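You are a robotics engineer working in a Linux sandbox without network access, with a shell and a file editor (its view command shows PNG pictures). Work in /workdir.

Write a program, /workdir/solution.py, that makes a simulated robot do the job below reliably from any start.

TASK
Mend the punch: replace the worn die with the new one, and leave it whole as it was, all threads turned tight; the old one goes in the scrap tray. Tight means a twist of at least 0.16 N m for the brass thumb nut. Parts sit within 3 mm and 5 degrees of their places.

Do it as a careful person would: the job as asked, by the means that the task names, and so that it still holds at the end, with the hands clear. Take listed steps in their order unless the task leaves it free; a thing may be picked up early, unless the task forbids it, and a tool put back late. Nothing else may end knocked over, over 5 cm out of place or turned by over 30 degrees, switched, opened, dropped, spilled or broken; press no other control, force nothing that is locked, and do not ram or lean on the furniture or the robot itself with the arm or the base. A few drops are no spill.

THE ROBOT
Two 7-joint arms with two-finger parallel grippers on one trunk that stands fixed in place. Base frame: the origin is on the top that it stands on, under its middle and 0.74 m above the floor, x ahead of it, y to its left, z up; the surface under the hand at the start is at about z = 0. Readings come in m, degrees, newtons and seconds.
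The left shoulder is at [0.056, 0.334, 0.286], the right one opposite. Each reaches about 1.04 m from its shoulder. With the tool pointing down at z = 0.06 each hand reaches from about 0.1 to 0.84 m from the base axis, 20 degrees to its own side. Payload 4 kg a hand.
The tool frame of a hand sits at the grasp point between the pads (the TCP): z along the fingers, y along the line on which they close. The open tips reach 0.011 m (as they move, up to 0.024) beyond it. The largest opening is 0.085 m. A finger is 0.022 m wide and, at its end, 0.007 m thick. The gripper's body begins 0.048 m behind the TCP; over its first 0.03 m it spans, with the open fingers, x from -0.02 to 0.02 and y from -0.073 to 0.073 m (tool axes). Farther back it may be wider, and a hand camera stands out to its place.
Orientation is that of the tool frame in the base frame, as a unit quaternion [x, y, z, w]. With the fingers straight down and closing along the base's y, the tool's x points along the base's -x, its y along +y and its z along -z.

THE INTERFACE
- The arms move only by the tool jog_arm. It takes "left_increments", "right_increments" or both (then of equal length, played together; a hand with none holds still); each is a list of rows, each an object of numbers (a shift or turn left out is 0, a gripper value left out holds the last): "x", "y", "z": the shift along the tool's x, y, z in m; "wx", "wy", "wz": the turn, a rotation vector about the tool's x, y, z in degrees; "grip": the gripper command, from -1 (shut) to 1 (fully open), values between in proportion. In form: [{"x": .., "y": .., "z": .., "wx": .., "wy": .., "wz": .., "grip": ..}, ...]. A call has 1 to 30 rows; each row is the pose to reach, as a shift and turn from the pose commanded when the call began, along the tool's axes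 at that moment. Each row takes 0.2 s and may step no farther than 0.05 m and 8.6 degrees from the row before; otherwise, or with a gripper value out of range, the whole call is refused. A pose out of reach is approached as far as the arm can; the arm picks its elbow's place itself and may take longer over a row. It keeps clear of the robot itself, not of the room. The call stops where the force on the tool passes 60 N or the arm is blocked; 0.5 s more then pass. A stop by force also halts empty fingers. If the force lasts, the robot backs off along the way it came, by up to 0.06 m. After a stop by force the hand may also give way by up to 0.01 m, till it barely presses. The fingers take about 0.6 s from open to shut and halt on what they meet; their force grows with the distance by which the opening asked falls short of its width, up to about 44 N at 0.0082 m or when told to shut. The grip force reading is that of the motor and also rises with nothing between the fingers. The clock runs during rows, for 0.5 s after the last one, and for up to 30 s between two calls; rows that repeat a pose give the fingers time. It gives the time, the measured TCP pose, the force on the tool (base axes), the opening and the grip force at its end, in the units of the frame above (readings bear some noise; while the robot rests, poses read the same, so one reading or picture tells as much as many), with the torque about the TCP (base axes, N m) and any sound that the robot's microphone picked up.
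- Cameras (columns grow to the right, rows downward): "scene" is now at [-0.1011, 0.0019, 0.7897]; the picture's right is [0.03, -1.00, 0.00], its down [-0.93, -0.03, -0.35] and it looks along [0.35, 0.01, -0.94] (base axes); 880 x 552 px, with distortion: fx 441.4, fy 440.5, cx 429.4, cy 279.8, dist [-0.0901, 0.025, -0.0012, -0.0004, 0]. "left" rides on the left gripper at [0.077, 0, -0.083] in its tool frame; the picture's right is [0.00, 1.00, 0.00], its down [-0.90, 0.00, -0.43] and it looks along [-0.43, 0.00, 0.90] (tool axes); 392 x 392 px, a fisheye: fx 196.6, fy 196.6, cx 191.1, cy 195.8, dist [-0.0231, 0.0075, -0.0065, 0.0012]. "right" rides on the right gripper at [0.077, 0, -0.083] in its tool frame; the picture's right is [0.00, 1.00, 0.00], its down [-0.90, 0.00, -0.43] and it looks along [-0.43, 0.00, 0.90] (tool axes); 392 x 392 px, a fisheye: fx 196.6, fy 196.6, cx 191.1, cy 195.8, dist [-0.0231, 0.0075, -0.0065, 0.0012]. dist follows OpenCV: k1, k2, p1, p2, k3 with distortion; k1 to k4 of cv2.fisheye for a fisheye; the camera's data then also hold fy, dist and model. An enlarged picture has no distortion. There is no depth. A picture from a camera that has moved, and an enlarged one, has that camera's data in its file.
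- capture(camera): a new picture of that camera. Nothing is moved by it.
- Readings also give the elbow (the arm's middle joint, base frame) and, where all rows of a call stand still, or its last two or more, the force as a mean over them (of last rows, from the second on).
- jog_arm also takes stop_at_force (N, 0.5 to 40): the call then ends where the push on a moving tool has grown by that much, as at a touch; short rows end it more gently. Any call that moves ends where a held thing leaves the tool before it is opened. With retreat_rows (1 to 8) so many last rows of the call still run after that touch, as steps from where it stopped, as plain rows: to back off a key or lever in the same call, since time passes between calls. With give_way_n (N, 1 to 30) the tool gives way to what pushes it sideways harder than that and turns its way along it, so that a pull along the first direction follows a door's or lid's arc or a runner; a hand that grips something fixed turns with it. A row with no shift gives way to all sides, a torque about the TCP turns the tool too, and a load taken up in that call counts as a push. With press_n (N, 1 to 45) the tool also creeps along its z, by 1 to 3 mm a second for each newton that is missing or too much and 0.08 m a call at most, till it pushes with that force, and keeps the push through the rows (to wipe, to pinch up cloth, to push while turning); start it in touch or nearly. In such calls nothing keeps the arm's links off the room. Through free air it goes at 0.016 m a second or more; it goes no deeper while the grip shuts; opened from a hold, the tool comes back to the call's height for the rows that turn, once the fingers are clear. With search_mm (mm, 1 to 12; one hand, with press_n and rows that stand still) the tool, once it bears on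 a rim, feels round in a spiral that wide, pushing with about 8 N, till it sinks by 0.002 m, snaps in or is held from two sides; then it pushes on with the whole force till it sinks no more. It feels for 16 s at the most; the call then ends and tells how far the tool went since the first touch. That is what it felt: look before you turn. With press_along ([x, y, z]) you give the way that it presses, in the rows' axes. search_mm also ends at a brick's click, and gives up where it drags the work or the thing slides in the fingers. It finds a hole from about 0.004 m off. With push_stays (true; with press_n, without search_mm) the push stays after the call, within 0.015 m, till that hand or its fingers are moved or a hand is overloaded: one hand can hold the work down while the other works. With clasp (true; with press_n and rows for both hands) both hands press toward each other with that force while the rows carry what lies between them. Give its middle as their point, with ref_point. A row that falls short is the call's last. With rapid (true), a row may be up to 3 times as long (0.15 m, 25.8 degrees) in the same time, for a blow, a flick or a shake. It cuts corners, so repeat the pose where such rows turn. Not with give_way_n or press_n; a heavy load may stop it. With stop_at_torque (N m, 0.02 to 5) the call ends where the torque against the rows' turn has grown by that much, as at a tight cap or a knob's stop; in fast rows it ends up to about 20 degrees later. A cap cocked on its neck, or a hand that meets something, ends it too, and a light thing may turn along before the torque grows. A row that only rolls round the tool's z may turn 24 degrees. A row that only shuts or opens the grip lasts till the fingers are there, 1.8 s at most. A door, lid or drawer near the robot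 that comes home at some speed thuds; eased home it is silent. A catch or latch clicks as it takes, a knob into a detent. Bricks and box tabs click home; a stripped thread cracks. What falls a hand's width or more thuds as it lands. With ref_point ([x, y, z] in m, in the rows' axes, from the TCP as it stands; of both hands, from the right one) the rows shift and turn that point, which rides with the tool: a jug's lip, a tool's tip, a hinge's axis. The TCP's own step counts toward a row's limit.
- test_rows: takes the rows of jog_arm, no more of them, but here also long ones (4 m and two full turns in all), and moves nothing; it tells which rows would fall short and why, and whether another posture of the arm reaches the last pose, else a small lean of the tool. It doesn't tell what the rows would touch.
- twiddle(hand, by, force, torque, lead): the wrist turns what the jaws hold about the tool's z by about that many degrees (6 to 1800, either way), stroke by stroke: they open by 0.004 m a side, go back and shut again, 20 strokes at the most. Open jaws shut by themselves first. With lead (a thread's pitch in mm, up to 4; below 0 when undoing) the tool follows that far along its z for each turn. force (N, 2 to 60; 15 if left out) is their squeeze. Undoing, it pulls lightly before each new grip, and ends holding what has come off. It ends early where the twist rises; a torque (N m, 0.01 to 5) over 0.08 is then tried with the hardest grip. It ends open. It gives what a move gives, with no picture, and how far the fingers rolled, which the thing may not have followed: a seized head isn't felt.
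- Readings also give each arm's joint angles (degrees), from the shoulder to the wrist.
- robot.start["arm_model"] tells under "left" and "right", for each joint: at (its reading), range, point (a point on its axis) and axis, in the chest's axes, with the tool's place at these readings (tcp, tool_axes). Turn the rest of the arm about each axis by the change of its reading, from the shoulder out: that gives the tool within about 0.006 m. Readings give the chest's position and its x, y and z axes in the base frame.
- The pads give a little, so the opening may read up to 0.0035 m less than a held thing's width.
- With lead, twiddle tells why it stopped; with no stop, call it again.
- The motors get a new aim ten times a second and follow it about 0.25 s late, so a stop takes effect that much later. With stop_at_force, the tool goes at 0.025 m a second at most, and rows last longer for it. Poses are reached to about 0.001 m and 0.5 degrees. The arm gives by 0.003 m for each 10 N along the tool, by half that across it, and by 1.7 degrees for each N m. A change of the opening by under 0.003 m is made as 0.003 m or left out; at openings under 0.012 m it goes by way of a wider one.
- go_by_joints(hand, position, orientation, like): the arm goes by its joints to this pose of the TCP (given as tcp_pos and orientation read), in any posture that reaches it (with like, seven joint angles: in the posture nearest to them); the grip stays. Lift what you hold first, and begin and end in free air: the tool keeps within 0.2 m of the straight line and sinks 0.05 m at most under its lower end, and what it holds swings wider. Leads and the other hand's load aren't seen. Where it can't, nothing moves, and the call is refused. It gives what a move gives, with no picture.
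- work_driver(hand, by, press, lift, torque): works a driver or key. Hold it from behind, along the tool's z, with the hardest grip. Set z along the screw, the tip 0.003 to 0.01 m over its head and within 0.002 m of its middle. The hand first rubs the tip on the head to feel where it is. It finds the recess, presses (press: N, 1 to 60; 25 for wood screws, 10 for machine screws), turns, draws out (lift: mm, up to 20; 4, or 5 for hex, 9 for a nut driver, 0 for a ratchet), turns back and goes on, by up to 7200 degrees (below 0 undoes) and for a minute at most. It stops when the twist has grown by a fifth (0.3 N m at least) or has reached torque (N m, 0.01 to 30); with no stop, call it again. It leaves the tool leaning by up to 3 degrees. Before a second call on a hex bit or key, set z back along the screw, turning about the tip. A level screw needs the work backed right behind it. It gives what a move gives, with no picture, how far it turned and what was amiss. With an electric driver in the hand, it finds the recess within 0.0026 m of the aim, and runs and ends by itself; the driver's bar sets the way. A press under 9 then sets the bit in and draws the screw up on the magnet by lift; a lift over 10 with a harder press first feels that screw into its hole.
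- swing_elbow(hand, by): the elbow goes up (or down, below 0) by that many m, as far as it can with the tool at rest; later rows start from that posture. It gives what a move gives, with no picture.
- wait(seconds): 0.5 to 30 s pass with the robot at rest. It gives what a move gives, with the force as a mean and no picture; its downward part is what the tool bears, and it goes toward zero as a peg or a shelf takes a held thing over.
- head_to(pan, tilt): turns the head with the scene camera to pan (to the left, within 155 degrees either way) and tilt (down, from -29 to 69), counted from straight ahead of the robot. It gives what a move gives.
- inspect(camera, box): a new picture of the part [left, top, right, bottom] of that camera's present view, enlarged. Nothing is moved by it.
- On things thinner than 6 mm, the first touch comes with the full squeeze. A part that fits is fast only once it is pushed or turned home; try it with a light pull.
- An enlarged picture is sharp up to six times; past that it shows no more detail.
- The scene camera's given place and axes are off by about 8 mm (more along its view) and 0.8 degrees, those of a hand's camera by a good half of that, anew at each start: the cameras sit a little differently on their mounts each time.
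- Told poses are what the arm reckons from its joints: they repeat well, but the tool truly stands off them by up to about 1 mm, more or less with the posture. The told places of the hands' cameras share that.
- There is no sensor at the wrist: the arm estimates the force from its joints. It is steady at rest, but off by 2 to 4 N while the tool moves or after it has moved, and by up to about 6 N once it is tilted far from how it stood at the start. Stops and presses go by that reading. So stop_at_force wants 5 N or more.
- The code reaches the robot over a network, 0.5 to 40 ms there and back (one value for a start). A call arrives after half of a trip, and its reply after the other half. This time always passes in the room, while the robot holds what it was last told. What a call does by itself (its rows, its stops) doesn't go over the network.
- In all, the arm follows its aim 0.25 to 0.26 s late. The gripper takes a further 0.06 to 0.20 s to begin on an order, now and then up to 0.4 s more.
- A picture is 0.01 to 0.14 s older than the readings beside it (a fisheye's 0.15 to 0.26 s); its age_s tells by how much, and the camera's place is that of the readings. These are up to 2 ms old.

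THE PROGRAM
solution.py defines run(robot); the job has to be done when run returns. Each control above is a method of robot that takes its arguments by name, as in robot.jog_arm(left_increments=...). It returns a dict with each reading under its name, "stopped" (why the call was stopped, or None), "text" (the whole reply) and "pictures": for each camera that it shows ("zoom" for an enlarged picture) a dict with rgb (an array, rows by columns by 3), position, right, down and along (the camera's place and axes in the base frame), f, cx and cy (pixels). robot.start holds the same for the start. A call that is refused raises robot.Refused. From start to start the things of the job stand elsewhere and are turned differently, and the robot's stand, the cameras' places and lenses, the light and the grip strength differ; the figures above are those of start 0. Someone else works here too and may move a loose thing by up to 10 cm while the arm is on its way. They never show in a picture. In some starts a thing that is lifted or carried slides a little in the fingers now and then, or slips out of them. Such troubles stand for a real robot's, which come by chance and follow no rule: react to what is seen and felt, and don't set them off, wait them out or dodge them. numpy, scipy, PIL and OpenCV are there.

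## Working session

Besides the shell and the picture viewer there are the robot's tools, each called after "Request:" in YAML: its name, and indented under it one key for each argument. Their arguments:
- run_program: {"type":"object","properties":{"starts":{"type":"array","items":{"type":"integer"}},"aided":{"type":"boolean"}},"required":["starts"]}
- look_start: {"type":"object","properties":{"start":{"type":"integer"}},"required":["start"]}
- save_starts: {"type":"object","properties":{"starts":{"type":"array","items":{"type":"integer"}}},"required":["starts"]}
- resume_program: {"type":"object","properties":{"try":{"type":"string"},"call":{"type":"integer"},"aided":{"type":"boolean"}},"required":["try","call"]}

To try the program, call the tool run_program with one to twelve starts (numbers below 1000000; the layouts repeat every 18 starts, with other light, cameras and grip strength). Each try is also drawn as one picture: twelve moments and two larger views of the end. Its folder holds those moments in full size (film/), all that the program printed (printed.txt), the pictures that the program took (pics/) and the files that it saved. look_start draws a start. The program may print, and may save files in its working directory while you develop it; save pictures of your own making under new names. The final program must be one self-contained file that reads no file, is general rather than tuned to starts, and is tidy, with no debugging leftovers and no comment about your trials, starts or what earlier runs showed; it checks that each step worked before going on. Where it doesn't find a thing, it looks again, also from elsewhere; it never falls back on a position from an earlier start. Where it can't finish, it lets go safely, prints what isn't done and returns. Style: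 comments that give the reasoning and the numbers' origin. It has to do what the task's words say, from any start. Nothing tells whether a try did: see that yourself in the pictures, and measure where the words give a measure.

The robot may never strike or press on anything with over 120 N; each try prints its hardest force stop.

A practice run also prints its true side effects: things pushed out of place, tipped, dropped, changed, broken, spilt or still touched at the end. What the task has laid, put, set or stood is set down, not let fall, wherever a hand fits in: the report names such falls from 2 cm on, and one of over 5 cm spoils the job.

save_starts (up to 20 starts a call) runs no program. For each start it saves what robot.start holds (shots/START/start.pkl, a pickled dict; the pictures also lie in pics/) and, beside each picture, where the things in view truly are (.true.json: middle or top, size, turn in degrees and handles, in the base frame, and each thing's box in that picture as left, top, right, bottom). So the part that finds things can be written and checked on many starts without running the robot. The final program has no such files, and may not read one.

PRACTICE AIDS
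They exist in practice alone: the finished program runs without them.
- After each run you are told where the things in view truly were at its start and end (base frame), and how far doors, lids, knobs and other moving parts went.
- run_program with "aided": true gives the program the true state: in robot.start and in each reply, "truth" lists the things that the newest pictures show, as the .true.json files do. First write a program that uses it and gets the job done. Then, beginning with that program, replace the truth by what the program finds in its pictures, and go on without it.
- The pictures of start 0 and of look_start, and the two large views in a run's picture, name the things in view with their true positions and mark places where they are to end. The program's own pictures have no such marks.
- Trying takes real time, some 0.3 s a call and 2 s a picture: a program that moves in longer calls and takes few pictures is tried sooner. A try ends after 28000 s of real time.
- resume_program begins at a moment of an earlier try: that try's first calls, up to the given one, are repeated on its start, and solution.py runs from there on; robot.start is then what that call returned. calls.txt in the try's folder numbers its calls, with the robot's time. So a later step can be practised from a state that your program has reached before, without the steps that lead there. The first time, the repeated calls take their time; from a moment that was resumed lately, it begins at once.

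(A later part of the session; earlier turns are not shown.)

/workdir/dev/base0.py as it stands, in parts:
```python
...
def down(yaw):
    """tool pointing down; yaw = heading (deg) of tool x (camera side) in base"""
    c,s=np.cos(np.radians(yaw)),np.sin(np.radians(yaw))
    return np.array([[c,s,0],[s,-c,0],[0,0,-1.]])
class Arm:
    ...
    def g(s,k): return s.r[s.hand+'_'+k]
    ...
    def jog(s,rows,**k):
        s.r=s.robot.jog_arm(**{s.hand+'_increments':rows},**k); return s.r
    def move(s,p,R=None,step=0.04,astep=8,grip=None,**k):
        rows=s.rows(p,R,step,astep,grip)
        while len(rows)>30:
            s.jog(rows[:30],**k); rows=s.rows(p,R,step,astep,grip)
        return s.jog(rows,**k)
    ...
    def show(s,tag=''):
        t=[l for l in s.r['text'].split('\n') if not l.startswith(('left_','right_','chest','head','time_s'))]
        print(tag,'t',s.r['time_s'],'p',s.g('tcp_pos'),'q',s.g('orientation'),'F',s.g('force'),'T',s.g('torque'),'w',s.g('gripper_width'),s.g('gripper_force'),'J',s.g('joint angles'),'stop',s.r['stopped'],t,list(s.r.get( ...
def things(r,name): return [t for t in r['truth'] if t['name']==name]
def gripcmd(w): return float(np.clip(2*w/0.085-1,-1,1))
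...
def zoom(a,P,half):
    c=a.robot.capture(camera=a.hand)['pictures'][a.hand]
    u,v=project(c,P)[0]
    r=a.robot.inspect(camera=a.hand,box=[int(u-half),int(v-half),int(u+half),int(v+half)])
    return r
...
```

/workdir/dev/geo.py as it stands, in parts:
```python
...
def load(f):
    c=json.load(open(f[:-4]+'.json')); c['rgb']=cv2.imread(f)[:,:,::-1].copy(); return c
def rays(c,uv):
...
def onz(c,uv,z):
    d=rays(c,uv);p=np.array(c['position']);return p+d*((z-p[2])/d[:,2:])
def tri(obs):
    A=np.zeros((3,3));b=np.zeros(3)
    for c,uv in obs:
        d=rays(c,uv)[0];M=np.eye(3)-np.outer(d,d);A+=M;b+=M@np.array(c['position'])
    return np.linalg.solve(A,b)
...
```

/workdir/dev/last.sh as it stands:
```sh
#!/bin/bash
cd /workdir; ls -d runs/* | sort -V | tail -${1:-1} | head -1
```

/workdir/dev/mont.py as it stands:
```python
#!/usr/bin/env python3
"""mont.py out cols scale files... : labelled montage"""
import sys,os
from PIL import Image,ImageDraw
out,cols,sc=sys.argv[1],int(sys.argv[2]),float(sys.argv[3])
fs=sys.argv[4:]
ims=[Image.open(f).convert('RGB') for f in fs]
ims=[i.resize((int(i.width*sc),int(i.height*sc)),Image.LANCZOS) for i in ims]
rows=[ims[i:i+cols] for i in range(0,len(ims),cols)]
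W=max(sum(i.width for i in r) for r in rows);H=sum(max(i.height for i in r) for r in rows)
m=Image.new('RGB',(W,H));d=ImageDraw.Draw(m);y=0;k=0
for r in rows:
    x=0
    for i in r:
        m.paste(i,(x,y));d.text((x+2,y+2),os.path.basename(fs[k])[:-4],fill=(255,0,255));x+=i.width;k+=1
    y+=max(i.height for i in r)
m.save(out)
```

View /tmp/m.png

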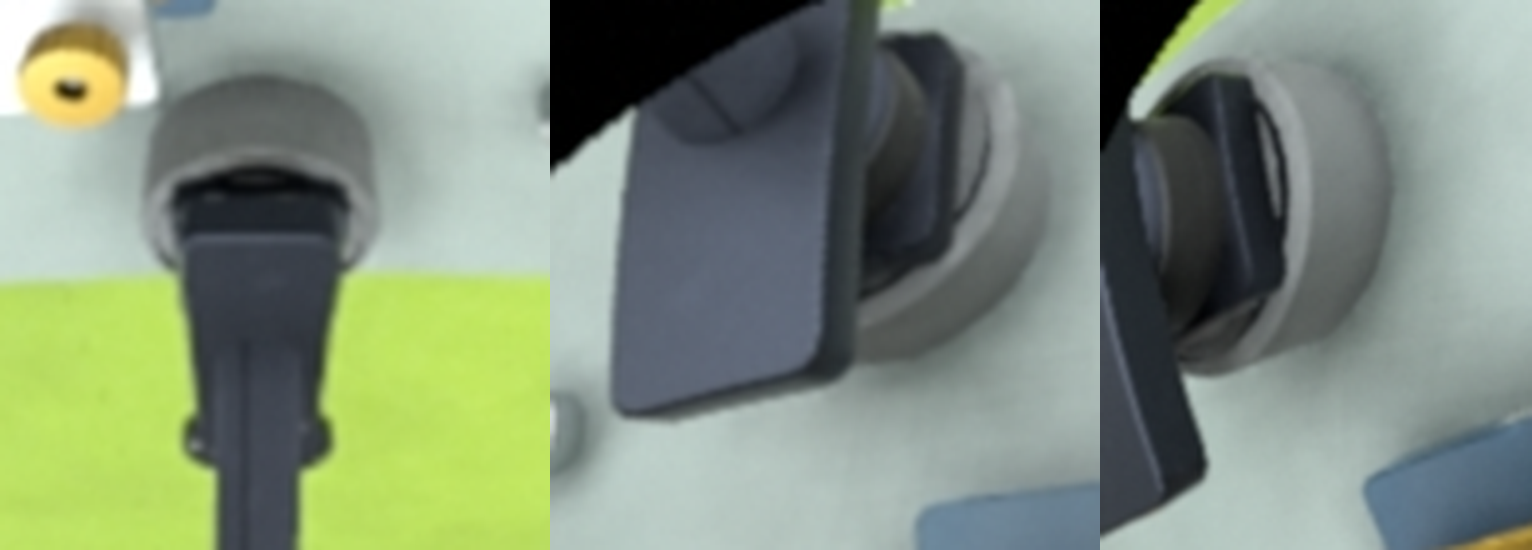

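```bash
cd /workdir; cat > /tmp/a.py <<'EOF'
import sys; sys.path.insert(0,'/workdir/dev')
from geo import *
np.set_printoptions(precision=4,suppress=True)
p='runs/003_start0/pics/'
a,b,s=load(p+'012_right.png'),load(p+'020_right.png'),load(p+'000_scene.png')
print(tri([(a,(62.4,81)),(b,(207.4,137)),(s,(448,333))]),tri([(a,(103.6,74)),(b,(177.2,137.4)),(s,(415,333))]))
print('foot front',onz(b,[(192,105),(169,125),(215,125)],0))
print('col root',onz(b,[(191,158)],0.145),onz(s,[(432,368)],0.145))
for v in (160,200,250,300):
    d=rays(b,[(191,v)])[0];P=np.array(b['position']);print(v,P,d)
EOF
python3 /tmp/a.py
cat dev/base0.py > solution.py; cat >> solution.py <<'EOF'
def nuts(robot):
    r=robot.capture(camera='right');print([ (t['centre'],t['yaw'],t['tilt']) for t in things(r,'brass thumb nut')])
def undo(robot,a,P,y0,n):
    z=0.122
    a.move((*P,0.16),down(y0),grip=gripcmd(0.044)); a.move((*P,z),down(y0),step=0.02); a.move((*P,z),down(y0)); a.show()
    for k in range(20):
        t=time.time()
        a.jog([{'grip':-1}])
        rows=[{'wz':-24.0*i,'z':-0.00125*24*i/360} for i in range(1,n+1)]
        a.jog(rows,stop_at_torque=0.45); a.show('turn'); z+=0.00125*24*n/360
        if a.r['stopped'] or k*n*24>2000:
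            nuts(robot)
            f=a.g('force')[2]
            a.jog([{'z':-0.002},{'z':-0.004}]); a.show('pull')
            if f-a.g('force')[2]<6: return
            a.jog([{'z':0.002},{'z':0.004}])
        a.jog([{'grip':gripcmd(0.040)}])
        a.jog([{'wz':24.0*i} for i in range(1,n+1)])
        a.move((*P,z),down(y0)); print('real',time.time()-t)
def run(robot):
    a=Arm(robot,'right'); l=Arm(robot,'left')
    l.move((0.35,0.5,0.38),down(200))
    l.move((0.05,0.72,0.35),down(250))
    a.move((0.25,0.0,0.32),down(135))
    a.move((0.2,0.1,0.2),down(45))
    for y in range(-90,271,45):
        print(y,robot.test_rows(right_increments=a.rows((0.145,0.049,0.122),down(45),5,400)+[dict(a.rows((0.145,0.049,0.122),down(45),5,400)[0],wz=-(y-45)*f) for f in (0.5,1)])['text'])
    for P,S in (((0.141,0.165),(0.26,0.0)),((0.145,0.049),(0.26,-0.06))):
        undo(robot,a,P,-45,9)
        a.move((*P,0.17),step=0.02); nuts(robot)
        zoom(a,(*P,0.11),50)
        a.move((*S,0.17),down(90)); a.move((*S,0.04)); a.move((*S,0.015),step=0.004,stop_at_force=6); a.show('set')
        a.jog([{'grip':gripcmd(0.05)}]); a.move((*S,0.17)); nuts(robot)
        a.move((0.2,0.1,0.2),down(0))
EOF
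```

```text
[ 0.0714 -0.0222  0.114 ] [0.0721 0.0269 0.1149]
foot front [[ 0.0242 -0.0001  0.    ]
 [-0.0417  0.0536  0.    ]
 [-0.0401 -0.0542  0.    ]]
col root [[0.0466 0.0003 0.145 ]] [[0.0056 0.0015 0.145 ]]
160 [ 0.3135 -0.0015  0.3051] [-0.8627  0.0057 -0.5056]
200 [ 0.3135 -0.0015  0.3051] [-0.9472  0.0037 -0.3207]
250 [ 0.3135 -0.0015  0.3051] [-0.9974  0.0009 -0.0716]
300 [ 0.3135 -0.0015  0.3051] [-0.9829 -0.0019  0.1843]
```

Request:
run_program:
  starts: [0]
  aided: true

```text
start 0: the program ran to its end; ended at 249 s after 149 calls; force stops 0; side effects: none; picture: runs/006_start0/film.png
truly, at the start (base frame, m): new die middle [0.045, -0.131, 0.01], turned -87.0 degrees; yellow stripper plate middle [0.143, 0.107, 0.042], turned -88.0 degrees; red urethane spring middle [0.141, 0.165, 0.063], turned -88.0 degrees; red urethane spring middle [0.145, 0.049, 0.063], turned -88.0 degrees; punch holder plate middle [0.143, 0.107, 0.082], turned -88.0 degrees; brass thumb nut middle [0.141, 0.165, 0.104], turned -88.0 degrees; brass thumb nut middle [0.145, 0.049, 0.104], turned -88.0 degrees; scrap tray top [0.214, -0.18, 0.005], turned -88.0 degrees; leaflet middle [0.397, 0.177, 0.133], turned -94.0 degrees; red scrap tray middle [0.214, -0.18, 0.016], turned -88.0 degrees
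truly, at the end (base frame, m): new die middle [0.045, -0.131, 0.01], turned -87.0 degrees; yellow stripper plate middle [0.143, 0.107, 0.042], turned -88.0 degrees; red urethane spring middle [0.141, 0.165, 0.063], turned -88.0 degrees; red urethane spring middle [0.145, 0.049, 0.063], turned -88.0 degrees; punch holder plate middle [0.143, 0.107, 0.082], turned -88.0 degrees; brass thumb nut middle [0.261, 0.0, 0.009], turned 48.0 degrees; brass thumb nut middle [0.145, 0.049, 0.112], turned 144.0 degrees; scrap tray top [0.214, -0.18, 0.005], turned -88.0 degrees; leaflet middle [0.4, 0.177, 0.133], turned -93.0 degrees; red scrap tray middle [0.214, -0.18, 0.016], turned -88.0 degrees
ts allow a turn about the tool's z of: [310.0, -150.0]"] []
real 28.269644260406494
turn t 199.8 p [0.1454, 0.0492, 0.1272] q [0.073, 0.997, 0.001, 0.001] F [-5.0, 0.0, -0.7] T [0.22, -0.13, -0.03] w 0.0299 44.0 J [31.3, 54.2, -80.7, 111.2, 58.3, 70.5, 37.7] stop None ["right joints allow a turn about the tool's z of: [310.0, -150.0]"] []
real 21.561481714248657
turn t 208.5 p [0.1449, 0.0494, 0.1269] q [0.071, 0.997, 0.001, -0.001] F [-3.9, -0.8, 0.8] T [0.07, 0.0, 0.01] w 0.0296 43.6 J [31.2, 54.6, -80.9, 111.2, 58.5, 70.6, 37.7] stop None ["right joints allow a turn about the tool's z of: [310.0, -150.0]"] []
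real 24.504820346832275
turn t 217.8 p [0.1448, 0.0494, 0.1285] q [0.073, 0.997, 0.003, -0.002] F [-4.6, -0.6, -0.3] T [0.23, 0.14, -0.1] w 0.0299 44.1 J [31.0, 54.2, -80.9, 111.3, 58.2, 70.2, 37.7] stop None ["right joints allow a turn about the tool's z of: [310.0, -150.0]"] []
real 21.046015739440918
turn t 227.0 p [0.1454, 0.0492, 0.1307] q [0.076, 0.997, 0.0, -0.002] F [-2.2, 1.7, -0.9] T [0.02, -0.18, 0.06] w 0.0296 43.9 J [31.0, 54.2, -81.2, 110.8, 57.8, 71.0, 37.8] stop None ["right joints allow a turn about the tool's z of: [310.0, -150.0]"] []
real 22.78524160385132
turn t 235.6 p [0.1453, 0.049, 0.1308] q [0.079, 0.997, -0.001, -0.001] F [-3.0, 0.5, 0.9] T [0.17, -0.04, 0.05] w 0.0296 43.7 J [31.1, 54.2, -81.2, 110.7, 57.8, 71.2, 37.6] stop None ["right joints allow a turn about the tool's z of: [310.0, -150.0]"] []
[([0.261, 0.0, 0.009], 48.0, 0), ([0.146, 0.049, 0.113], 131.0, 1)]
pull t 236.6 p [0.1463, 0.0491, 0.1337] q [0.078, 0.997, -0.001, -0.001] F [-0.5, -1.7, -1.0] T [0.27, -0.18, -0.03] w 0.0296 43.7 J [30.9, 53.9, -81.4, 110.5, 57.4, 71.3, 38.0] stop None ["right joints allow a turn about the tool's z of: [310.0, -150.0]"] []
[([0.261, 0.0, 0.009], 48.0, 0), ([0.145, 0.049, 0.112], 144.0, 0)]
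set t 243.7 p [0.2597, -0.0594, 0.0239] q [0.707, 0.707, 0.001, -0.001] F [-1.7, -1.2, 1.7] T [0.26, -0.21, 0.21] w 0.0 30.2 J [18.2, 47.8, -51.2, 126.1, 65.1, 39.5, -27.1] stop stopped in row 6 (right hand): the force on the tool changed by as much as was asked; the commanded pose now lies on the row's line, as far along as the tool got ["right joints allow a turn about the tool's z of: [280.0, -210.0]", "stopped in row 6 (right hand): the force on the tool changed by as much as was asked; the commanded pose now lies on the row's line, as far along as the tool got"] []
[([0.261, 0.0, 0.009], 48.0, 0), ([0.145, 0.049, 0.112], 144.0, 0)]
```

```bash
cd /workdir; d=$(dev/last.sh); sed -e "s/\[\"right joints allow.*//" $d/printed.txt | cut -c1-230; tail -3 $d/calls.txt
```

```text
-90 every row is in reach
-45 every row is in reach
0 every row is in reach
45 every row is in reach
90 every row is in reach
135 every row is in reach
180 every row is in reach
225 every row is in reach
270 every row is in reach
 t 14.7 p [0.1407, 0.165, 0.1224] q [0.925, -0.381, -0.002, 0.002] F [1.3, 0.1, 0.7] T [-0.01, 0.09, -0.17] w 0.044 0.1 J [94.2, 37.8, 22.2, 91.1, -16.8, 54.5, -111.1] stop None 
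turn t 20.1 p [0.1408, 0.1653, 0.1233] q [0.079, 0.997, 0.0, -0.002] F [-0.1, -1.6, 0.8] T [0.32, -0.1, -0.16] w 0.0299 44.2 J [46.7, 55.0, -65.6, 89.1, 52.0, 70.6, 49.6] stop None 
real 22.51363706588745
turn t 29.4 p [0.1401, 0.1652, 0.1236] q [0.072, 0.997, 0.0, 0.0] F [-1.2, -1.0, -1.2] T [0.6, -0.05, 0.05] w 0.0296 43.8 J [46.9, 55.2, -65.8, 89.1, 52.4, 70.9, 50.1] stop None 
real 22.003045558929443
turn t 38.7 p [0.1407, 0.1651, 0.1233] q [0.076, 0.997, 0.002, 0.0] F [-2.2, 0.2, 1.6] T [0.04, -0.08, 0.12] w 0.0296 43.7 J [46.6, 55.3, -66.2, 89.3, 52.8, 70.9, 49.4] stop None 
real 21.871463775634766
turn t 48.3 p [0.1402, 0.1652, 0.1251] q [0.074, 0.997, -0.001, 0.0] F [-5.2, -2.4, 0.7] T [0.28, -0.01, -0.07] w 0.0299 43.5 J [46.7, 55.5, -66.6, 88.9, 52.8, 71.6, 49.6] stop None 
real 23.348008155822754
turn t 58.9 p [0.1407, 0.1651, 0.1255] q [0.074, 0.997, 0.003, 0.001] F [-1.0, -1.4, 0.3] T [0.11, 0.06, -0.01] w 0.0292 43.6 J [46.5, 55.2, -66.6, 89.2, 52.9, 71.3, 49.4] stop None 
real 20.10923480987549
turn t 68.2 p [0.1398, 0.1654, 0.1266] q [0.077, 0.997, 0.001, -0.004] F [-3.8, 0.2, 0.0] T [0.3, -0.03, -0.15] w 0.0299 43.8 J [46.1, 55.5, -67.1, 89.0, 52.7, 71.5, 49.5] stop None 
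real 19.405111074447632
turn t 77.7 p [0.1402, 0.1652, 0.1275] q [0.074, 0.997, 0.001, -0.002] F [-3.6, 1.9, 0.1] T [0.0, 0.01, -0.05] w 0.0296 44.0 J [46.3, 55.5, -67.3, 89.0, 53.0, 71.8, 49.5] stop None 
real 22.779077291488647
turn t 87.8 p [0.1399, 0.1653, 0.1282] q [0.073, 0.997, 0.003, -0.001] F [-3.5, 0.3, -0.6] T [0.05, 0.11, 0.1] w 0.0296 44.0 J [46.2, 55.6, -67.6, 89.1, 53.3, 71.9, 49.3] stop None 
real 26.8569815158844
turn t 98.0 p [0.1409, 0.1653, 0.1286] q [0.074, 0.997, 0.0, -0.001] F [-4.0, -3.5, 0.0] T [-0.01, -0.18, -0.04] w 0.0299 43.3 J [46.6, 54.9, -66.3, 88.7, 52.0, 71.5, 50.2] stop None 
real 20.20334029197693
turn t 109.2 p [0.1401, 0.1649, 0.1301] q [0.075, 0.997, 0.001, -0.002] F [-1.7, 0.7, 0.0] T [0.2, 0.13, -0.02] w 0.0296 43.9 J [46.9, 53.9, -65.0, 88.8, 50.8, 70.6, 50.9] stop None 
real 25.35200071334839
turn t 118.7 p [0.141, 0.165, 0.1307] q [0.076, 0.997, 0.0, -0.002] F [-2.2, 0.1, 0.4] T [0.07, 0.17, 0.13] w 0.0299 44.2 J [46.4, 55.0, -66.9, 88.6, 52.3, 72.0, 49.8] stop None 
[([0.141, 0.165, 0.113], 129.0, 0), ([0.145, 0.049, 0.104], -88.0, 0)]
pull t 119.7 p [0.141, 0.1648, 0.1334] q [0.078, 0.997, 0.0, 0.0] F [0.2, -0.2, -1.1] T [0.15, 0.01, 0.06] w 0.0299 43.9 J [46.4, 54.7, -66.8, 88.4, 51.9, 72.2, 49.8] stop None 
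[([0.141, 0.165, 0.153], 129.0, 0), ([0.145, 0.049, 0.104], -88.0, 0)]
set t 126.5 p [0.2605, 0.0006, 0.0266] q [0.707, 0.708, 0.002, -0.002] F [-0.2, -0.5, 2.5] T [0.2, 0.06, 0.12] w 0.0299 43.9 J [30.5, 45.5, -41.1, 117.0, 51.0, 36.9, -16.3] stop stopped in row 6 (right hand): the force on the tool
[([0.261, 0.0, 0.009], 48.0, 0), ([0.145, 0.049, 0.104], -88.0, 0)]
 t 135.3 p [0.1456, 0.0494, 0.1228] q [0.924, -0.382, -0.001, 0.0] F [0.5, -0.6, 1.2] T [0.19, -0.04, -0.14] w 0.0444 0.0 J [62.2, 27.0, -20.1, 112.4, 13.0, 42.8, -134.8] stop None 
turn t 141.2 p [0.1454, 0.0494, 0.1236] q [0.075, 0.997, 0.002, 0.002] F [-2.5, -1.5, 0.1] T [0.14, -0.13, 0.03] w 0.0299 44.1 J [31.9, 70.4, -96.8, 111.6, 69.6, 89.0, 27.0] stop None 
real 23.139556884765625
turn t 150.0 p [0.145, 0.0494, 0.1239] q [0.075, 0.997, 0.0, 0.0] F [-3.1, 0.3, 0.2] T [0.36, -0.09, 0.11] w 0.0296 43.6 J [31.8, 52.5, -77.9, 111.4, 56.9, 67.8, 39.0] stop None 
real 23.975826740264893
turn t 159.2 p [0.1447, 0.0491, 0.1242] q [0.076, 0.997, 0.001, -0.001] F [-5.7, -2.4, -1.2] T [0.41, -0.16, -0.01] w 0.0296 43.7 J [31.3, 54.8, -80.7, 111.4, 58.9, 70.4, 37.0] stop None 
real 23.492783784866333
turn t 169.2 p [0.1453, 0.0494, 0.125] q [0.072, 0.997, 0.0, -0.001] F [-4.3, -0.6, 0.0] T [0.12, -0.04, 0.04] w 0.0299 44.0 J [31.3, 54.7, -80.7, 111.3, 58.6, 70.5, 37.6] stop None 
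real 20.332587957382202
turn t 179.6 p [0.1447, 0.0495, 0.1264] q [0.075, 0.997, 0.001, -0.001] F [-5.4, -2.6, 0.7] T [0.41, -0.16, -0.07] w 0.0296 44.3 J [31.3, 54.5, -80.7, 111.2, 58.4, 70.4, 37.4] stop None 
real 27.34078049659729
turn t 189.9 p [0.1442, 0.0495, 0.1262] q [0.075, 0.997, 0.001, -0.001] F [-5.2, -2.6, 1.0] T [0.35, 0.15, -0.18] w 0.0299 44.1 J [31.4, 54.5, -80.7, 111.3, 58.5, 70.4, 37.3] stop None 
real 28.269644260406494
turn t 199.8 p [0.1454, 0.0492, 0.1272] q [0.073, 0.997, 0.001, 0.001] F [-5.0, 0.0, -0.7] T [0.22, -0.13, -0.03] w 0.0299 44.0 J [31.3, 54.2, -80.7, 111.2, 58.3, 70.5, 37.7] stop None 
real 21.561481714248657
turn t 208.5 p [0.1449, 0.0494, 0.1269] q [0.071, 0.997, 0.001, -0.001] F [-3.9, -0.8, 0.8] T [0.07, 0.0, 0.01] w 0.0296 43.6 J [31.2, 54.6, -80.9, 111.2, 58.5, 70.6, 37.7] stop None 
real 24.504820346832275
turn t 217.8 p [0.1448, 0.0494, 0.1285] q [0.073, 0.997, 0.003, -0.002] F [-4.6, -0.6, -0.3] T [0.23, 0.14, -0.1] w 0.0299 44.1 J [31.0, 54.2, -80.9, 111.3, 58.2, 70.2, 37.7] stop None 
real 21.046015739440918
turn t 227.0 p [0.1454, 0.0492, 0.1307] q [0.076, 0.997, 0.0, -0.002] F [-2.2, 1.7, -0.9] T [0.02, -0.18, 0.06] w 0.0296 43.9 J [31.0, 54.2, -81.2, 110.8, 57.8, 71.0, 37.8] stop None 
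real 22.78524160385132
turn t 235.6 p [0.1453, 0.049, 0.1308] q [0.079, 0.997, -0.001, -0.001] F [-3.0, 0.5, 0.9] T [0.17, -0.04, 0.05] w 0.0296 43.7 J [31.1, 54.2, -81.2, 110.7, 57.8, 71.2, 37.6] stop None 
[([0.261, 0.0, 0.009], 48.0, 0), ([0.146, 0.049, 0.113], 131.0, 1)]
pull t 236.6 p [0.1463, 0.0491, 0.1337] q [0.078, 0.997, -0.001, -0.001] F [-0.5, -1.7, -1.0] T [0.27, -0.18, -0.03] w 0.0296 43.7 J [30.9, 53.9, -81.4, 110.5, 57.4, 71.3, 38.0] stop None 
[([0.261, 0.0, 0.009], 48.0, 0), ([0.145, 0.049, 0.112], 144.0, 0)]
set t 243.7 p [0.2597, -0.0594, 0.0239] q [0.707, 0.707, 0.001, -0.001] F [-1.7, -1.2, 1.7] T [0.26, -0.21, 0.21] w 0.0 30.2 J [18.2, 47.8, -51.2, 126.1, 65.1, 39.5, -27.1] stop stopped in row 6 (right hand): the force on the tool
[([0.261, 0.0, 0.009], 48.0, 0), ([0.145, 0.049, 0.112], 144.0, 0)]
147 246.1 s jog_arm
148 246.1 s capture
149 249.1 s jog_arm
```

```bash
cd /workdir; p=runs/006_start0/pics; ls $p/*.png | tr '\n' ' '; dev/mont.py /tmp/m.png 4 1 $(ls $p/*zoom.png) $(ls $p/*right.png | tail -3 | head -2); grep -n . runs/006_start0/calls.txt | tail -18 | tr '\n' ';'
cat dev/base0.py > solution.py; cat >> solution.py <<'EOF'
def run(robot):
    t0=time.time()
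    a=Arm(robot,'right'); l=Arm(robot,'left')
    for arm in (a,l):
        p=arm.p; p[2]=0.42
        arm.move(p); arm.show()
        for k in (1,-1,-1,1):
            arm.jog([{'wz':k*24.0*i} for i in range(1,3)]); arm.show(); print(arm.g('elbow'))
    print('T',t0,time.time())
EOF
```

```text
runs/006_start0/pics/000_left.png runs/006_start0/pics/000_right.png runs/006_start0/pics/000_scene.png runs/006_start0/pics/088_right.png runs/006_start0/pics/091_right.png runs/006_start0/pics/092_right.png runs/006_start0/pics/093_zoom.png runs/006_start0/pics/100_right.png runs/006_start0/pics/167_right.png runs/006_start0/pics/170_right.png runs/006_start0/pics/171_right.png runs/006_start0/pics/172_zoom.png runs/006_start0/pics/179_right.png 132:132 227.9 s jog_arm;133:133 230.9 s jog_arm;134:134 231.7 s jog_arm;135:135 232.6 s jog_arm;136:136 235.6 s jog_arm;137:137 235.6 s capture;138:138 236.6 s jog_arm;139:139 237.7 s jog_arm;140:140 237.7 s capture;141:141 237.8 s capture;142:142 237.8 s inspect;143:143 240.5 s jog_arm;144:144 241.9 s jog_arm;145:145 243.7 s jog_arm;146:146 244.8 s jog_arm;147:147 246.1 s jog_arm;148:148 246.1 s capture;149:149 249.1 s jog_arm;
```

View /tmp/m.png

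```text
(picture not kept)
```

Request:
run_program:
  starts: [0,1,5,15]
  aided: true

```text
start 0: the program ran to its end; ended at 12 s after 10 calls; force stops 0; side effects: none; picture: runs/007_start0/film.png
truly, at the start (base frame, m): new die middle [0.045, -0.131, 0.01], turned -87.0 degrees; yellow stripper plate middle [0.143, 0.107, 0.042], turned -88.0 degrees; red urethane spring middle [0.141, 0.165, 0.063], turned -88.0 degrees; red urethane spring middle [0.145, 0.049, 0.063], turned -88.0 degrees; punch holder plate middle [0.143, 0.107, 0.082], turned -88.0 degrees; brass thumb nut middle [0.141, 0.165, 0.104], turned -88.0 degrees; brass thumb nut middle [0.145, 0.049, 0.104], turned -88.0 degrees; scrap tray top [0.214, -0.18, 0.005], turned -88.0 degrees; leaflet middle [0.397, 0.177, 0.133], turned -94.0 degrees; red scrap tray middle [0.214, -0.18, 0.016], turned -88.0 degrees
truly, at the end (base frame, m): new die middle [0.045, -0.131, 0.01], turned -87.0 degrees; yellow stripper plate middle [0.143, 0.107, 0.042], turned -88.0 degrees; red urethane spring middle [0.141, 0.165, 0.063], turned -88.0 degrees; red urethane spring middle [0.145, 0.049, 0.063], turned -88.0 degrees; punch holder plate middle [0.143, 0.107, 0.082], turned -88.0 degrees; brass thumb nut middle [0.141, 0.165, 0.104], turned -88.0 degrees; brass thumb nut middle [0.145, 0.049, 0.104], turned -88.0 degrees; scrap tray top [0.214, -0.18, 0.005], turned -88.0 degrees; leaflet middle [0.397, 0.177, 0.133], turned -94.0 degrees
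 about the tool's z of: [320.0, -40.0]"] []
 t 2.4 p [0.3721, -0.0575, 0.4201] q [0.41, 0.912, 0.0, -0.001] F [-0.2, -0.5, 0.4] T [0.07, -0.1, -0.12] w 0.0852 0.1 J [57.1, 14.2, 22.8, 70.1, -5.5, 96.8, 96.1] stop None ["right joints allow a turn about the tool's z of: [310.0, -80.0]"] []
[0.1219, -0.2451, 0.693]
 t 3.7 p [0.3712, -0.0574, 0.4197] q [-0.002, 1.0, -0.001, 0.001] F [0.1, -0.6, 0.9] T [0.2, 0.06, -0.03] w 0.0852 0.0 J [32.8, 14.5, -11.8, 69.4, 3.0, 96.4, 136.4] stop None ["right joints allow a turn about the tool's z of: [320.0, -40.0]"] []
[0.15, -0.278, 0.6942]
 t 4.9 p [0.3719, -0.0583, 0.4201] q [-0.408, 0.913, 0.001, 0.002] F [0.0, 0.0, 1.1] T [0.12, -0.03, -0.04] w 0.0852 0.1 J [10.3, 19.1, -47.1, 68.6, 14.0, 97.7, 174.4] stop None ["right joints allow a turn about the tool's z of: [360.0, 0.0]"] []
[0.1922, -0.3139, 0.685]
 t 6.1 p [0.3717, -0.0578, 0.4204] q [0.003, 1.0, 0.0, -0.001] F [-1.0, -0.5, 0.0] T [0.23, -0.17, -0.04] w 0.0852 0.1 J [33.1, 14.6, -11.2, 69.1, 2.8, 96.7, 136.0] stop None ["right joints allow a turn about the tool's z of: [320.0, -40.0]"] []
[0.1509, -0.278, 0.6932]
 t 7.2 p [0.3969, 0.2336, 0.42] q [-0.001, 1.0, 0.001, 0.003] F [-1.7, -1.4, 0.2] T [0.09, -0.17, -0.07] w 0.0852 0.0 J [-42.0, 24.9, -91.2, 79.1, 25.6, 100.3, 135.5] stop None ["left joints allow a turn about the tool's z of: [60.0, -330.0]"] []
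 t 8.4 p [0.397, 0.2338, 0.4205] q [0.408, 0.913, 0.001, 0.002] F [-0.9, 0.8, 0.3] T [-0.17, -0.16, 0.02] w 0.0852 0.2 J [-36.4, 38.7, -108.7, 79.1, 39.4, 110.0, 166.8] stop None ["left joints allow a turn about the tool's z of: [10.0, -360.0]"] []
[0.2599, 0.494, 0.618]
 t 9.7 p [0.3974, 0.2335, 0.4202] q [-0.002, 1.0, 0.003, 0.001] F [0.5, -0.5, -0.4] T [-0.03, -0.07, -0.03] w 0.0852 0.1 J [-40.7, 18.4, -80.0, 78.9, 18.7, 97.6, 143.5] stop None ["left joints allow a turn about the tool's z of: [60.0, -330.0]"] []
[0.1489, 0.4209, 0.6871]
 t 10.9 p [0.3967, 0.2333, 0.4202] q [-0.411, 0.912, 0.002, 0.002] F [-1.1, 0.9, -0.4] T [-0.41, -0.21, 0.06] w 0.0852 0.0 J [-20.6, 8.1, -43.5, 79.4, 5.9, 94.8, 109.4] stop None ["left joints allow a turn about the tool's z of: [110.0, -290.0]"] []
[0.109, 0.3559, 0.703]
 t 12.1 p [0.3971, 0.2332, 0.4202] q [0.001, 1.0, 0.0, 0.003] F [-1.5, -0.1, 0.4] T [-0.09, -0.2, 0.04] w 0.0852 0.0 J [-41.8, 18.5, -81.2, 79.2, 18.8, 97.2, 143.7] stop None ["left joints allow a turn about the tool's z of: [60.0, -330.0]"] []
[0.148, 0.4231, 0.687]
T 1798980549.1813128 1798980567.9975255

start 1: the program ran to its end; ended at 15 s after 10 calls; force stops 0; side effects: none; picture: runs/007_start1/film.png
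truly, at the start (base frame, m): new die middle [0.025, -0.155, 0.01], turned -45.0 degrees; yellow stripper plate middle [0.156, -0.022, 0.042], turned -91.0 degrees; red urethane spring middle [0.155, -0.08, 0.063], turned -91.0 degrees; punch holder plate middle [0.156, -0.022, 0.082], turned -91.0 degrees; brass thumb nut middle [0.158, 0.036, 0.104], turned -91.0 degrees; brass thumb nut middle [0.155, -0.08, 0.104], turned -91.0 degrees; worn die middle [0.156, -0.022, 0.026], turned -91.0 degrees; scrap tray top [0.21, -0.313, 0.005], turned -91.0 degrees; leaflet middle [0.459, 0.034, 0.133], turned -98.0 degrees; ear defenders middle [0.465, -0.569, 0.041], turned -81.0 degrees
truly, at the end (base frame, m): new die middle [0.025, -0.155, 0.01], turned -45.0 degrees; yellow stripper plate middle [0.156, -0.022, 0.042], turned -91.0 degrees; red urethane spring middle [0.155, -0.08, 0.063], turned -91.0 degrees; punch holder plate middle [0.156, -0.022, 0.082], turned -91.0 degrees; brass thumb nut middle [0.158, 0.036, 0.104], turned -91.0 degrees; brass thumb nut middle [0.155, -0.08, 0.104], turned -91.0 degrees; worn die middle [0.156, -0.022, 0.026], turned -91.0 degrees; scrap tray top [0.21, -0.313, 0.005], turned -91.0 degrees; leaflet middle [0.459, 0.034, 0.133], turned -98.0 degrees; ear defenders middle [0.465, -0.569, 0.041], turned -81.0 degrees
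679]
 t 5.1 p [0.3791, -0.4932, 0.4205] q [-0.003, 1.0, 0.003, 0.001] F [-0.4, 0.0, -0.2] T [-0.18, -0.05, -0.1] w 0.0852 0.1 J [27.2, 9.4, 67.0, 80.6, -8.9, 95.8, -141.1] stop None ["right joints allow a turn about the tool's z of: [70.0, -320.0]"] []
[0.1299, -0.304, 0.7]
 t 6.4 p [0.3795, -0.4936, 0.4207] q [-0.406, 0.914, 0.0, 0.002] F [0.3, -0.1, 0.3] T [0.1, 0.32, -0.01] w 0.0852 0.1 J [3.4, 6.2, 36.0, 80.0, -3.9, 94.9, -100.0] stop None ["right joints allow a turn about the tool's z of: [70.0, -280.0]"] []
[0.11, -0.3341, 0.7039]
 t 7.7 p [0.3789, -0.4931, 0.4195] q [0.003, 1.0, -0.003, 0.003] F [-0.8, 0.3, -0.8] T [-0.07, 0.07, 0.11] w 0.0852 0.0 J [28.3, 8.6, 67.0, 81.3, -8.0, 94.9, -142.7] stop None ["right joints allow a turn about the tool's z of: [70.0, -320.0]"] []
[0.125, -0.3049, 0.701]
 t 8.8 p [0.5364, -0.0901, 0.3462] q [-0.001, 1.0, -0.001, 0.0] F [-0.5, -0.2, -0.7] T [0.05, 0.02, -0.02] w 0.0852 0.1 J [41.1, 57.9, -4.1, 4.5, 3.9, 117.5, 138.4] stop None ['left hand out of reach, approached as far as the arm can: row 2 (row 2: joint 6 at its end (1 is at the shoulder); short by 0.003 m and 0.0 degrees)', "left joints allow a turn about the tool's z of: [30.0, -310.0]"] []
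 t 10.7 p [0.5362, -0.0903, 0.3466] q [0.322, 0.947, -0.002, 0.001] F [-1.8, 0.3, -1.4] T [0.02, -0.14, 0.09] w 0.0852 0.1 J [41.0, 57.6, -5.2, 5.2, 4.7, 117.0, 176.0] stop None ['left hand out of reach, approached as far as the arm can: row 2 (row 2: joint 6, 7 at its end (1 is at the shoulder); short by 0.0 m and 10.0 degrees)', "left joints allow a turn about the tool's z of: [0.0, -350.0]"] []
[0.331, 0.101, 0.5121]
 t 12.0 p [0.536, -0.09, 0.3463] q [-0.091, 0.996, -0.002, -0.001] F [0.0, -0.1, -1.8] T [0.08, 0.02, 0.12] w 0.0852 0.0 J [41.9, 57.2, 14.6, 5.5, -14.0, 117.4, 129.1] stop None ["left joints allow a turn about the tool's z of: [40.0, -300.0]"] []
[0.3282, 0.0971, 0.5119]
 t 13.7 p [0.5361, -0.0899, 0.3465] q [-0.487, 0.873, -0.001, -0.002] F [-1.0, 0.5, -1.1] T [-0.09, -0.11, 0.05] w 0.0852 0.0 J [43.6, 57.0, 41.8, 6.6, -39.6, 118.0, 82.9] stop None ["left joints allow a turn about the tool's z of: [90.0, -260.0]"] []
[0.322, 0.0901, 0.5119]
 t 15.1 p [0.5362, -0.0902, 0.3474] q [-0.089, 0.996, -0.004, -0.001] F [-0.6, 0.5, -1.7] T [-0.26, -0.03, 0.15] w 0.0852 0.0 J [42.8, 57.4, 38.1, 4.8, -36.8, 118.6, 130.2] stop None ["left joints allow a turn about the tool's z of: [40.0, -310.0]"] []
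[0.326, 0.092, 0.5091]
T 1798980549.9651997 1798980571.4398487

start 5: the program ran to its end; ended at 13 s after 10 calls; force stops 0; side effects: none; picture: runs/007_start5/film.png
truly, at the start (base frame, m): new die middle [0.298, -0.218, 0.01], turned -49.0 degrees; yellow stripper plate middle [0.199, -0.247, 0.042], turned -59.0 degrees; red urethane spring middle [0.169, -0.197, 0.063], turned -59.0 degrees; red urethane spring middle [0.229, -0.297, 0.063], turned -59.0 degrees; punch holder plate middle [0.199, -0.247, 0.082], turned -59.0 degrees; brass thumb nut middle [0.169, -0.197, 0.104], turned -59.0 degrees; brass thumb nut middle [0.229, -0.297, 0.104], turned -59.0 degrees; scrap tray top [0.4, -0.465, 0.005], turned -59.0 degrees; red scrap tray middle [0.4, -0.465, 0.016], turned -59.0 degrees; leaflet middle [0.473, -0.108, 0.133], turned -53.0 degrees; ear defenders middle [0.751, -0.545, 0.041], turned -49.0 degrees
truly, at the end (base frame, m): new die middle [0.298, -0.218, 0.01], turned -49.0 degrees; yellow stripper plate middle [0.199, -0.247, 0.042], turned -59.0 degrees; red urethane spring middle [0.169, -0.197, 0.063], turned -59.0 degrees; red urethane spring middle [0.229, -0.297, 0.063], turned -59.0 degrees; punch holder plate middle [0.199, -0.247, 0.082], turned -59.0 degrees; brass thumb nut middle [0.169, -0.197, 0.104], turned -59.0 degrees; brass thumb nut middle [0.229, -0.297, 0.104], turned -59.0 degrees; scrap tray top [0.4, -0.465, 0.005], turned -59.0 degrees; leaflet middle [0.473, -0.108, 0.133], turned -53.0 degrees; red scrap tray middle [0.4, -0.465, 0.016], turned -59.0 degrees
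the tool's z of: [40.0, -340.0]"] []
 t 2.5 p [0.4589, -0.5472, 0.4202] q [0.408, 0.913, 0.0, 0.0] F [0.1, -0.7, -0.4] T [0.13, 0.07, -0.15] w 0.0851 0.1 J [8.8, 29.5, 72.8, 62.9, -29.2, 105.4, -175.0] stop None ["right joints allow a turn about the tool's z of: [10.0, -360.0]"] []
[0.2719, -0.307, 0.6488]
 t 3.6 p [0.4585, -0.5475, 0.4198] q [-0.003, 1.0, -0.003, 0.0] F [-0.5, 0.6, 1.3] T [-0.07, -0.05, -0.16] w 0.0851 0.0 J [-7.9, 21.1, 34.7, 62.4, -11.7, 99.6, -141.0] stop None ["right joints allow a turn about the tool's z of: [40.0, -340.0]"] []
[0.2118, -0.358, 0.6769]
 t 4.9 p [0.459, -0.5477, 0.4197] q [-0.408, 0.913, -0.002, -0.001] F [-0.2, 0.0, 0.0] T [0.04, -0.09, -0.04] w 0.0851 0.0 J [-29.2, 20.0, -1.0, 61.3, 0.6, 98.7, -103.4] stop None ["right joints allow a turn about the tool's z of: [80.0, -310.0]"] []
[0.1829, -0.4048, 0.6807]
 t 6.1 p [0.459, -0.5469, 0.4199] q [0.001, 1.0, -0.002, -0.001] F [-1.0, 0.5, -0.3] T [-0.13, -0.19, -0.09] w 0.0851 0.1 J [-7.7, 21.2, 34.9, 62.3, -11.9, 99.8, -141.4] stop None ["right joints allow a turn about the tool's z of: [40.0, -340.0]"] []
[0.213, -0.3569, 0.677]
 t 6.8 p [0.4539, -0.075, 0.4198] q [0.0, 1.0, -0.001, 0.001] F [0.5, -0.3, -0.9] T [-0.05, 0.09, 0.13] w 0.0851 0.1 J [48.9, 40.9, 13.1, 25.7, -9.4, 113.7, 137.3] stop None ["left joints allow a turn about the tool's z of: [40.0, -320.0]"] []
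 t 9.0 p [0.4541, -0.0749, 0.4199] q [0.406, 0.914, -0.001, 0.0] F [-0.1, 1.6, -0.7] T [-0.31, 0.08, 0.11] w 0.0851 0.0 J [38.9, 43.3, -31.7, 24.3, 23.4, 114.9, 175.2] stop None ["left joints allow a turn about the tool's z of: [0.0, -360.0]"] []
[0.2872, 0.155, 0.5939]
 t 10.4 p [0.4535, -0.0749, 0.4202] q [-0.002, 1.0, -0.001, 0.0] F [1.2, 1.0, -0.9] T [-0.18, 0.19, 0.04] w 0.0851 0.1 J [46.1, 41.1, 1.9, 24.9, -1.5, 113.9, 134.6] stop None ["left joints allow a turn about the tool's z of: [40.0, -320.0]"] []
[0.2562, 0.134, 0.603]
 t 11.8 p [0.4538, -0.0753, 0.4198] q [-0.407, 0.913, 0.0, -0.001] F [-1.1, 0.6, 0.3] T [-0.12, -0.19, 0.16] w 0.0851 0.1 J [47.4, 41.3, 7.6, 24.7, -5.5, 114.3, 87.9] stop None ["left joints allow a turn about the tool's z of: [90.0, -270.0]"] []
[0.2518, 0.1289, 0.601]
 t 13.2 p [0.4543, -0.0747, 0.4203] q [0.001, 1.0, -0.002, 0.002] F [0.8, 1.4, -2.0] T [-0.14, 0.08, 0.12] w 0.0851 0.0 J [42.0, 41.7, -15.7, 25.0, 11.4, 113.7, 130.9] stop None ["left joints allow a turn about the tool's z of: [50.0, -320.0]"] []
[0.2712, 0.1469, 0.6008]
T 1798980549.2140923 1798980570.940927

start 15: the program ran to its end; ended at 13 s after 10 calls; force stops 0; side effects: none; picture: runs/007_start15/film.png
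truly, at the start (base frame, m): new die middle [0.254, -0.423, 0.01], turned -47.0 degrees; yellow stripper plate middle [0.199, -0.26, 0.042], turned -78.0 degrees; red urethane spring middle [0.187, -0.204, 0.063], turned -78.0 degrees; red urethane spring middle [0.21, -0.317, 0.063], turned -78.0 degrees; punch holder plate middle [0.199, -0.26, 0.082], turned -78.0 degrees; brass thumb nut middle [0.187, -0.204, 0.104], turned -78.0 degrees; brass thumb nut middle [0.21, -0.317, 0.104], turned -78.0 degrees; scrap tray top [0.166, -0.559, 0.005], turned 17.0 degrees; leaflet middle [0.421, -0.234, 0.133], turned -88.0 degrees; red scrap tray middle [0.166, -0.559, 0.016], turned 17.0 degrees
truly, at the end (base frame, m): new die middle [0.254, -0.423, 0.01], turned -47.0 degrees; yellow stripper plate middle [0.199, -0.26, 0.042], turned -78.0 degrees; red urethane spring middle [0.187, -0.204, 0.063], turned -78.0 degrees; red urethane spring middle [0.21, -0.317, 0.063], turned -78.0 degrees; punch holder plate middle [0.199, -0.26, 0.082], turned -78.0 degrees; brass thumb nut middle [0.187, -0.204, 0.104], turned -78.0 degrees; brass thumb nut middle [0.21, -0.317, 0.104], turned -78.0 degrees; scrap tray top [0.166, -0.559, 0.005], turned 17.0 degrees; leaflet middle [0.421, -0.234, 0.133], turned -88.0 degrees
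urn about the tool's z of: [40.0, -320.0]"] []
 t 2.5 p [0.3715, -0.5497, 0.4198] q [0.407, 0.914, -0.002, 0.001] F [0.5, 0.3, -0.2] T [0.06, -0.02, 0.08] w 0.0852 0.0 J [17.3, 16.0, 73.1, 77.2, -15.3, 97.6, -174.9] stop None ["right joints allow a turn about the tool's z of: [30.0, -360.0]"] []
[0.1791, -0.3031, 0.6892]
 t 3.7 p [0.3714, -0.5497, 0.4201] q [-0.001, 1.0, -0.001, -0.002] F [0.2, -0.1, 0.3] T [0.02, 0.08, 0.12] w 0.0852 0.1 J [-5.7, 10.0, 37.5, 76.4, -6.0, 95.7, -137.7] stop None ["right joints allow a turn about the tool's z of: [40.0, -320.0]"] []
[0.1361, -0.3441, 0.7]
 t 5.0 p [0.3717, -0.5498, 0.4202] q [-0.407, 0.914, 0.0, -0.002] F [0.5, -0.2, 0.1] T [-0.14, -0.06, 0.05] w 0.0852 0.1 J [-30.3, 9.3, 6.2, 75.5, -0.8, 95.3, -95.6] stop None ["right joints allow a turn about the tool's z of: [80.0, -280.0]"] []
[0.1161, -0.3689, 0.7011]
 t 6.3 p [0.3712, -0.5493, 0.4202] q [0.001, 1.0, -0.001, 0.0] F [0.6, 0.4, 0.3] T [0.04, 0.01, 0.01] w 0.0852 0.0 J [-5.7, 9.7, 37.2, 76.7, -5.8, 95.4, -138.2] stop None ["right joints allow a turn about the tool's z of: [40.0, -320.0]"] []
[0.1339, -0.3441, 0.7]
 t 7.2 p [0.4549, -0.0586, 0.4196] q [0.0, 1.0, 0.001, -0.002] F [1.1, -2.4, -2.1] T [0.21, 0.44, 0.02] w 0.0852 0.1 J [45.1, 38.4, 2.5, 30.3, -1.7, 111.5, 136.2] stop None ["left joints allow a turn about the tool's z of: [40.0, -320.0]"] []
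 t 8.5 p [0.4558, -0.0587, 0.4194] q [0.407, 0.913, -0.001, 0.0] F [0.1, -1.6, -0.8] T [0.11, 0.16, -0.01] w 0.0852 0.1 J [35.8, 41.1, -33.2, 29.5, 22.9, 112.7, 175.4] stop None ["left joints allow a turn about the tool's z of: [0.0, -360.0]"] []
[0.2857, 0.175, 0.605]
 t 10.0 p [0.456, -0.0587, 0.4191] q [-0.001, 1.0, 0.001, -0.002] F [-1.5, -2.0, 0.5] T [0.14, -0.06, 0.05] w 0.0852 0.1 J [44.6, 38.7, 0.9, 30.0, -0.7, 111.5, 135.8] stop None ["left joints allow a turn about the tool's z of: [40.0, -320.0]"] []
[0.251, 0.1489, 0.614]
 t 11.3 p [0.4549, -0.059, 0.4202] q [-0.408, 0.913, 0.002, -0.001] F [-1.5, -2.8, -2.1] T [0.33, -0.06, -0.05] w 0.0852 0.1 J [47.4, 38.8, 10.6, 29.7, -7.1, 112.2, 90.1] stop None ["left joints allow a turn about the tool's z of: [90.0, -280.0]"] []
[0.2431, 0.1391, 0.613]
 t 12.5 p [0.456, -0.0584, 0.4202] q [0.002, 1.0, 0.0, 0.001] F [-2.2, -2.0, -1.8] T [0.17, -0.04, 0.14] w 0.0852 0.1 J [39.7, 39.3, -16.8, 29.9, 11.5, 111.6, 131.6] stop None ["left joints allow a turn about the tool's z of: [50.0, -320.0]"] []
[0.2679, 0.1649, 0.6129]
T 1798980549.257409 1798980568.0956342
```

```bash
cd /workdir; ls runs; grep -h '^T ' runs/*/printed.txt
```

```text
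002_start0
003_start0
004_start0
005_start0
006_start0
007_start0
007_start1
007_start15
007_start5
T 1798980549.1813128 1798980567.9975255
T 1798980549.9651997 1798980571.4398487
T 1798980549.257409 1798980568.0956342
T 1798980549.2140923 1798980570.940927
```

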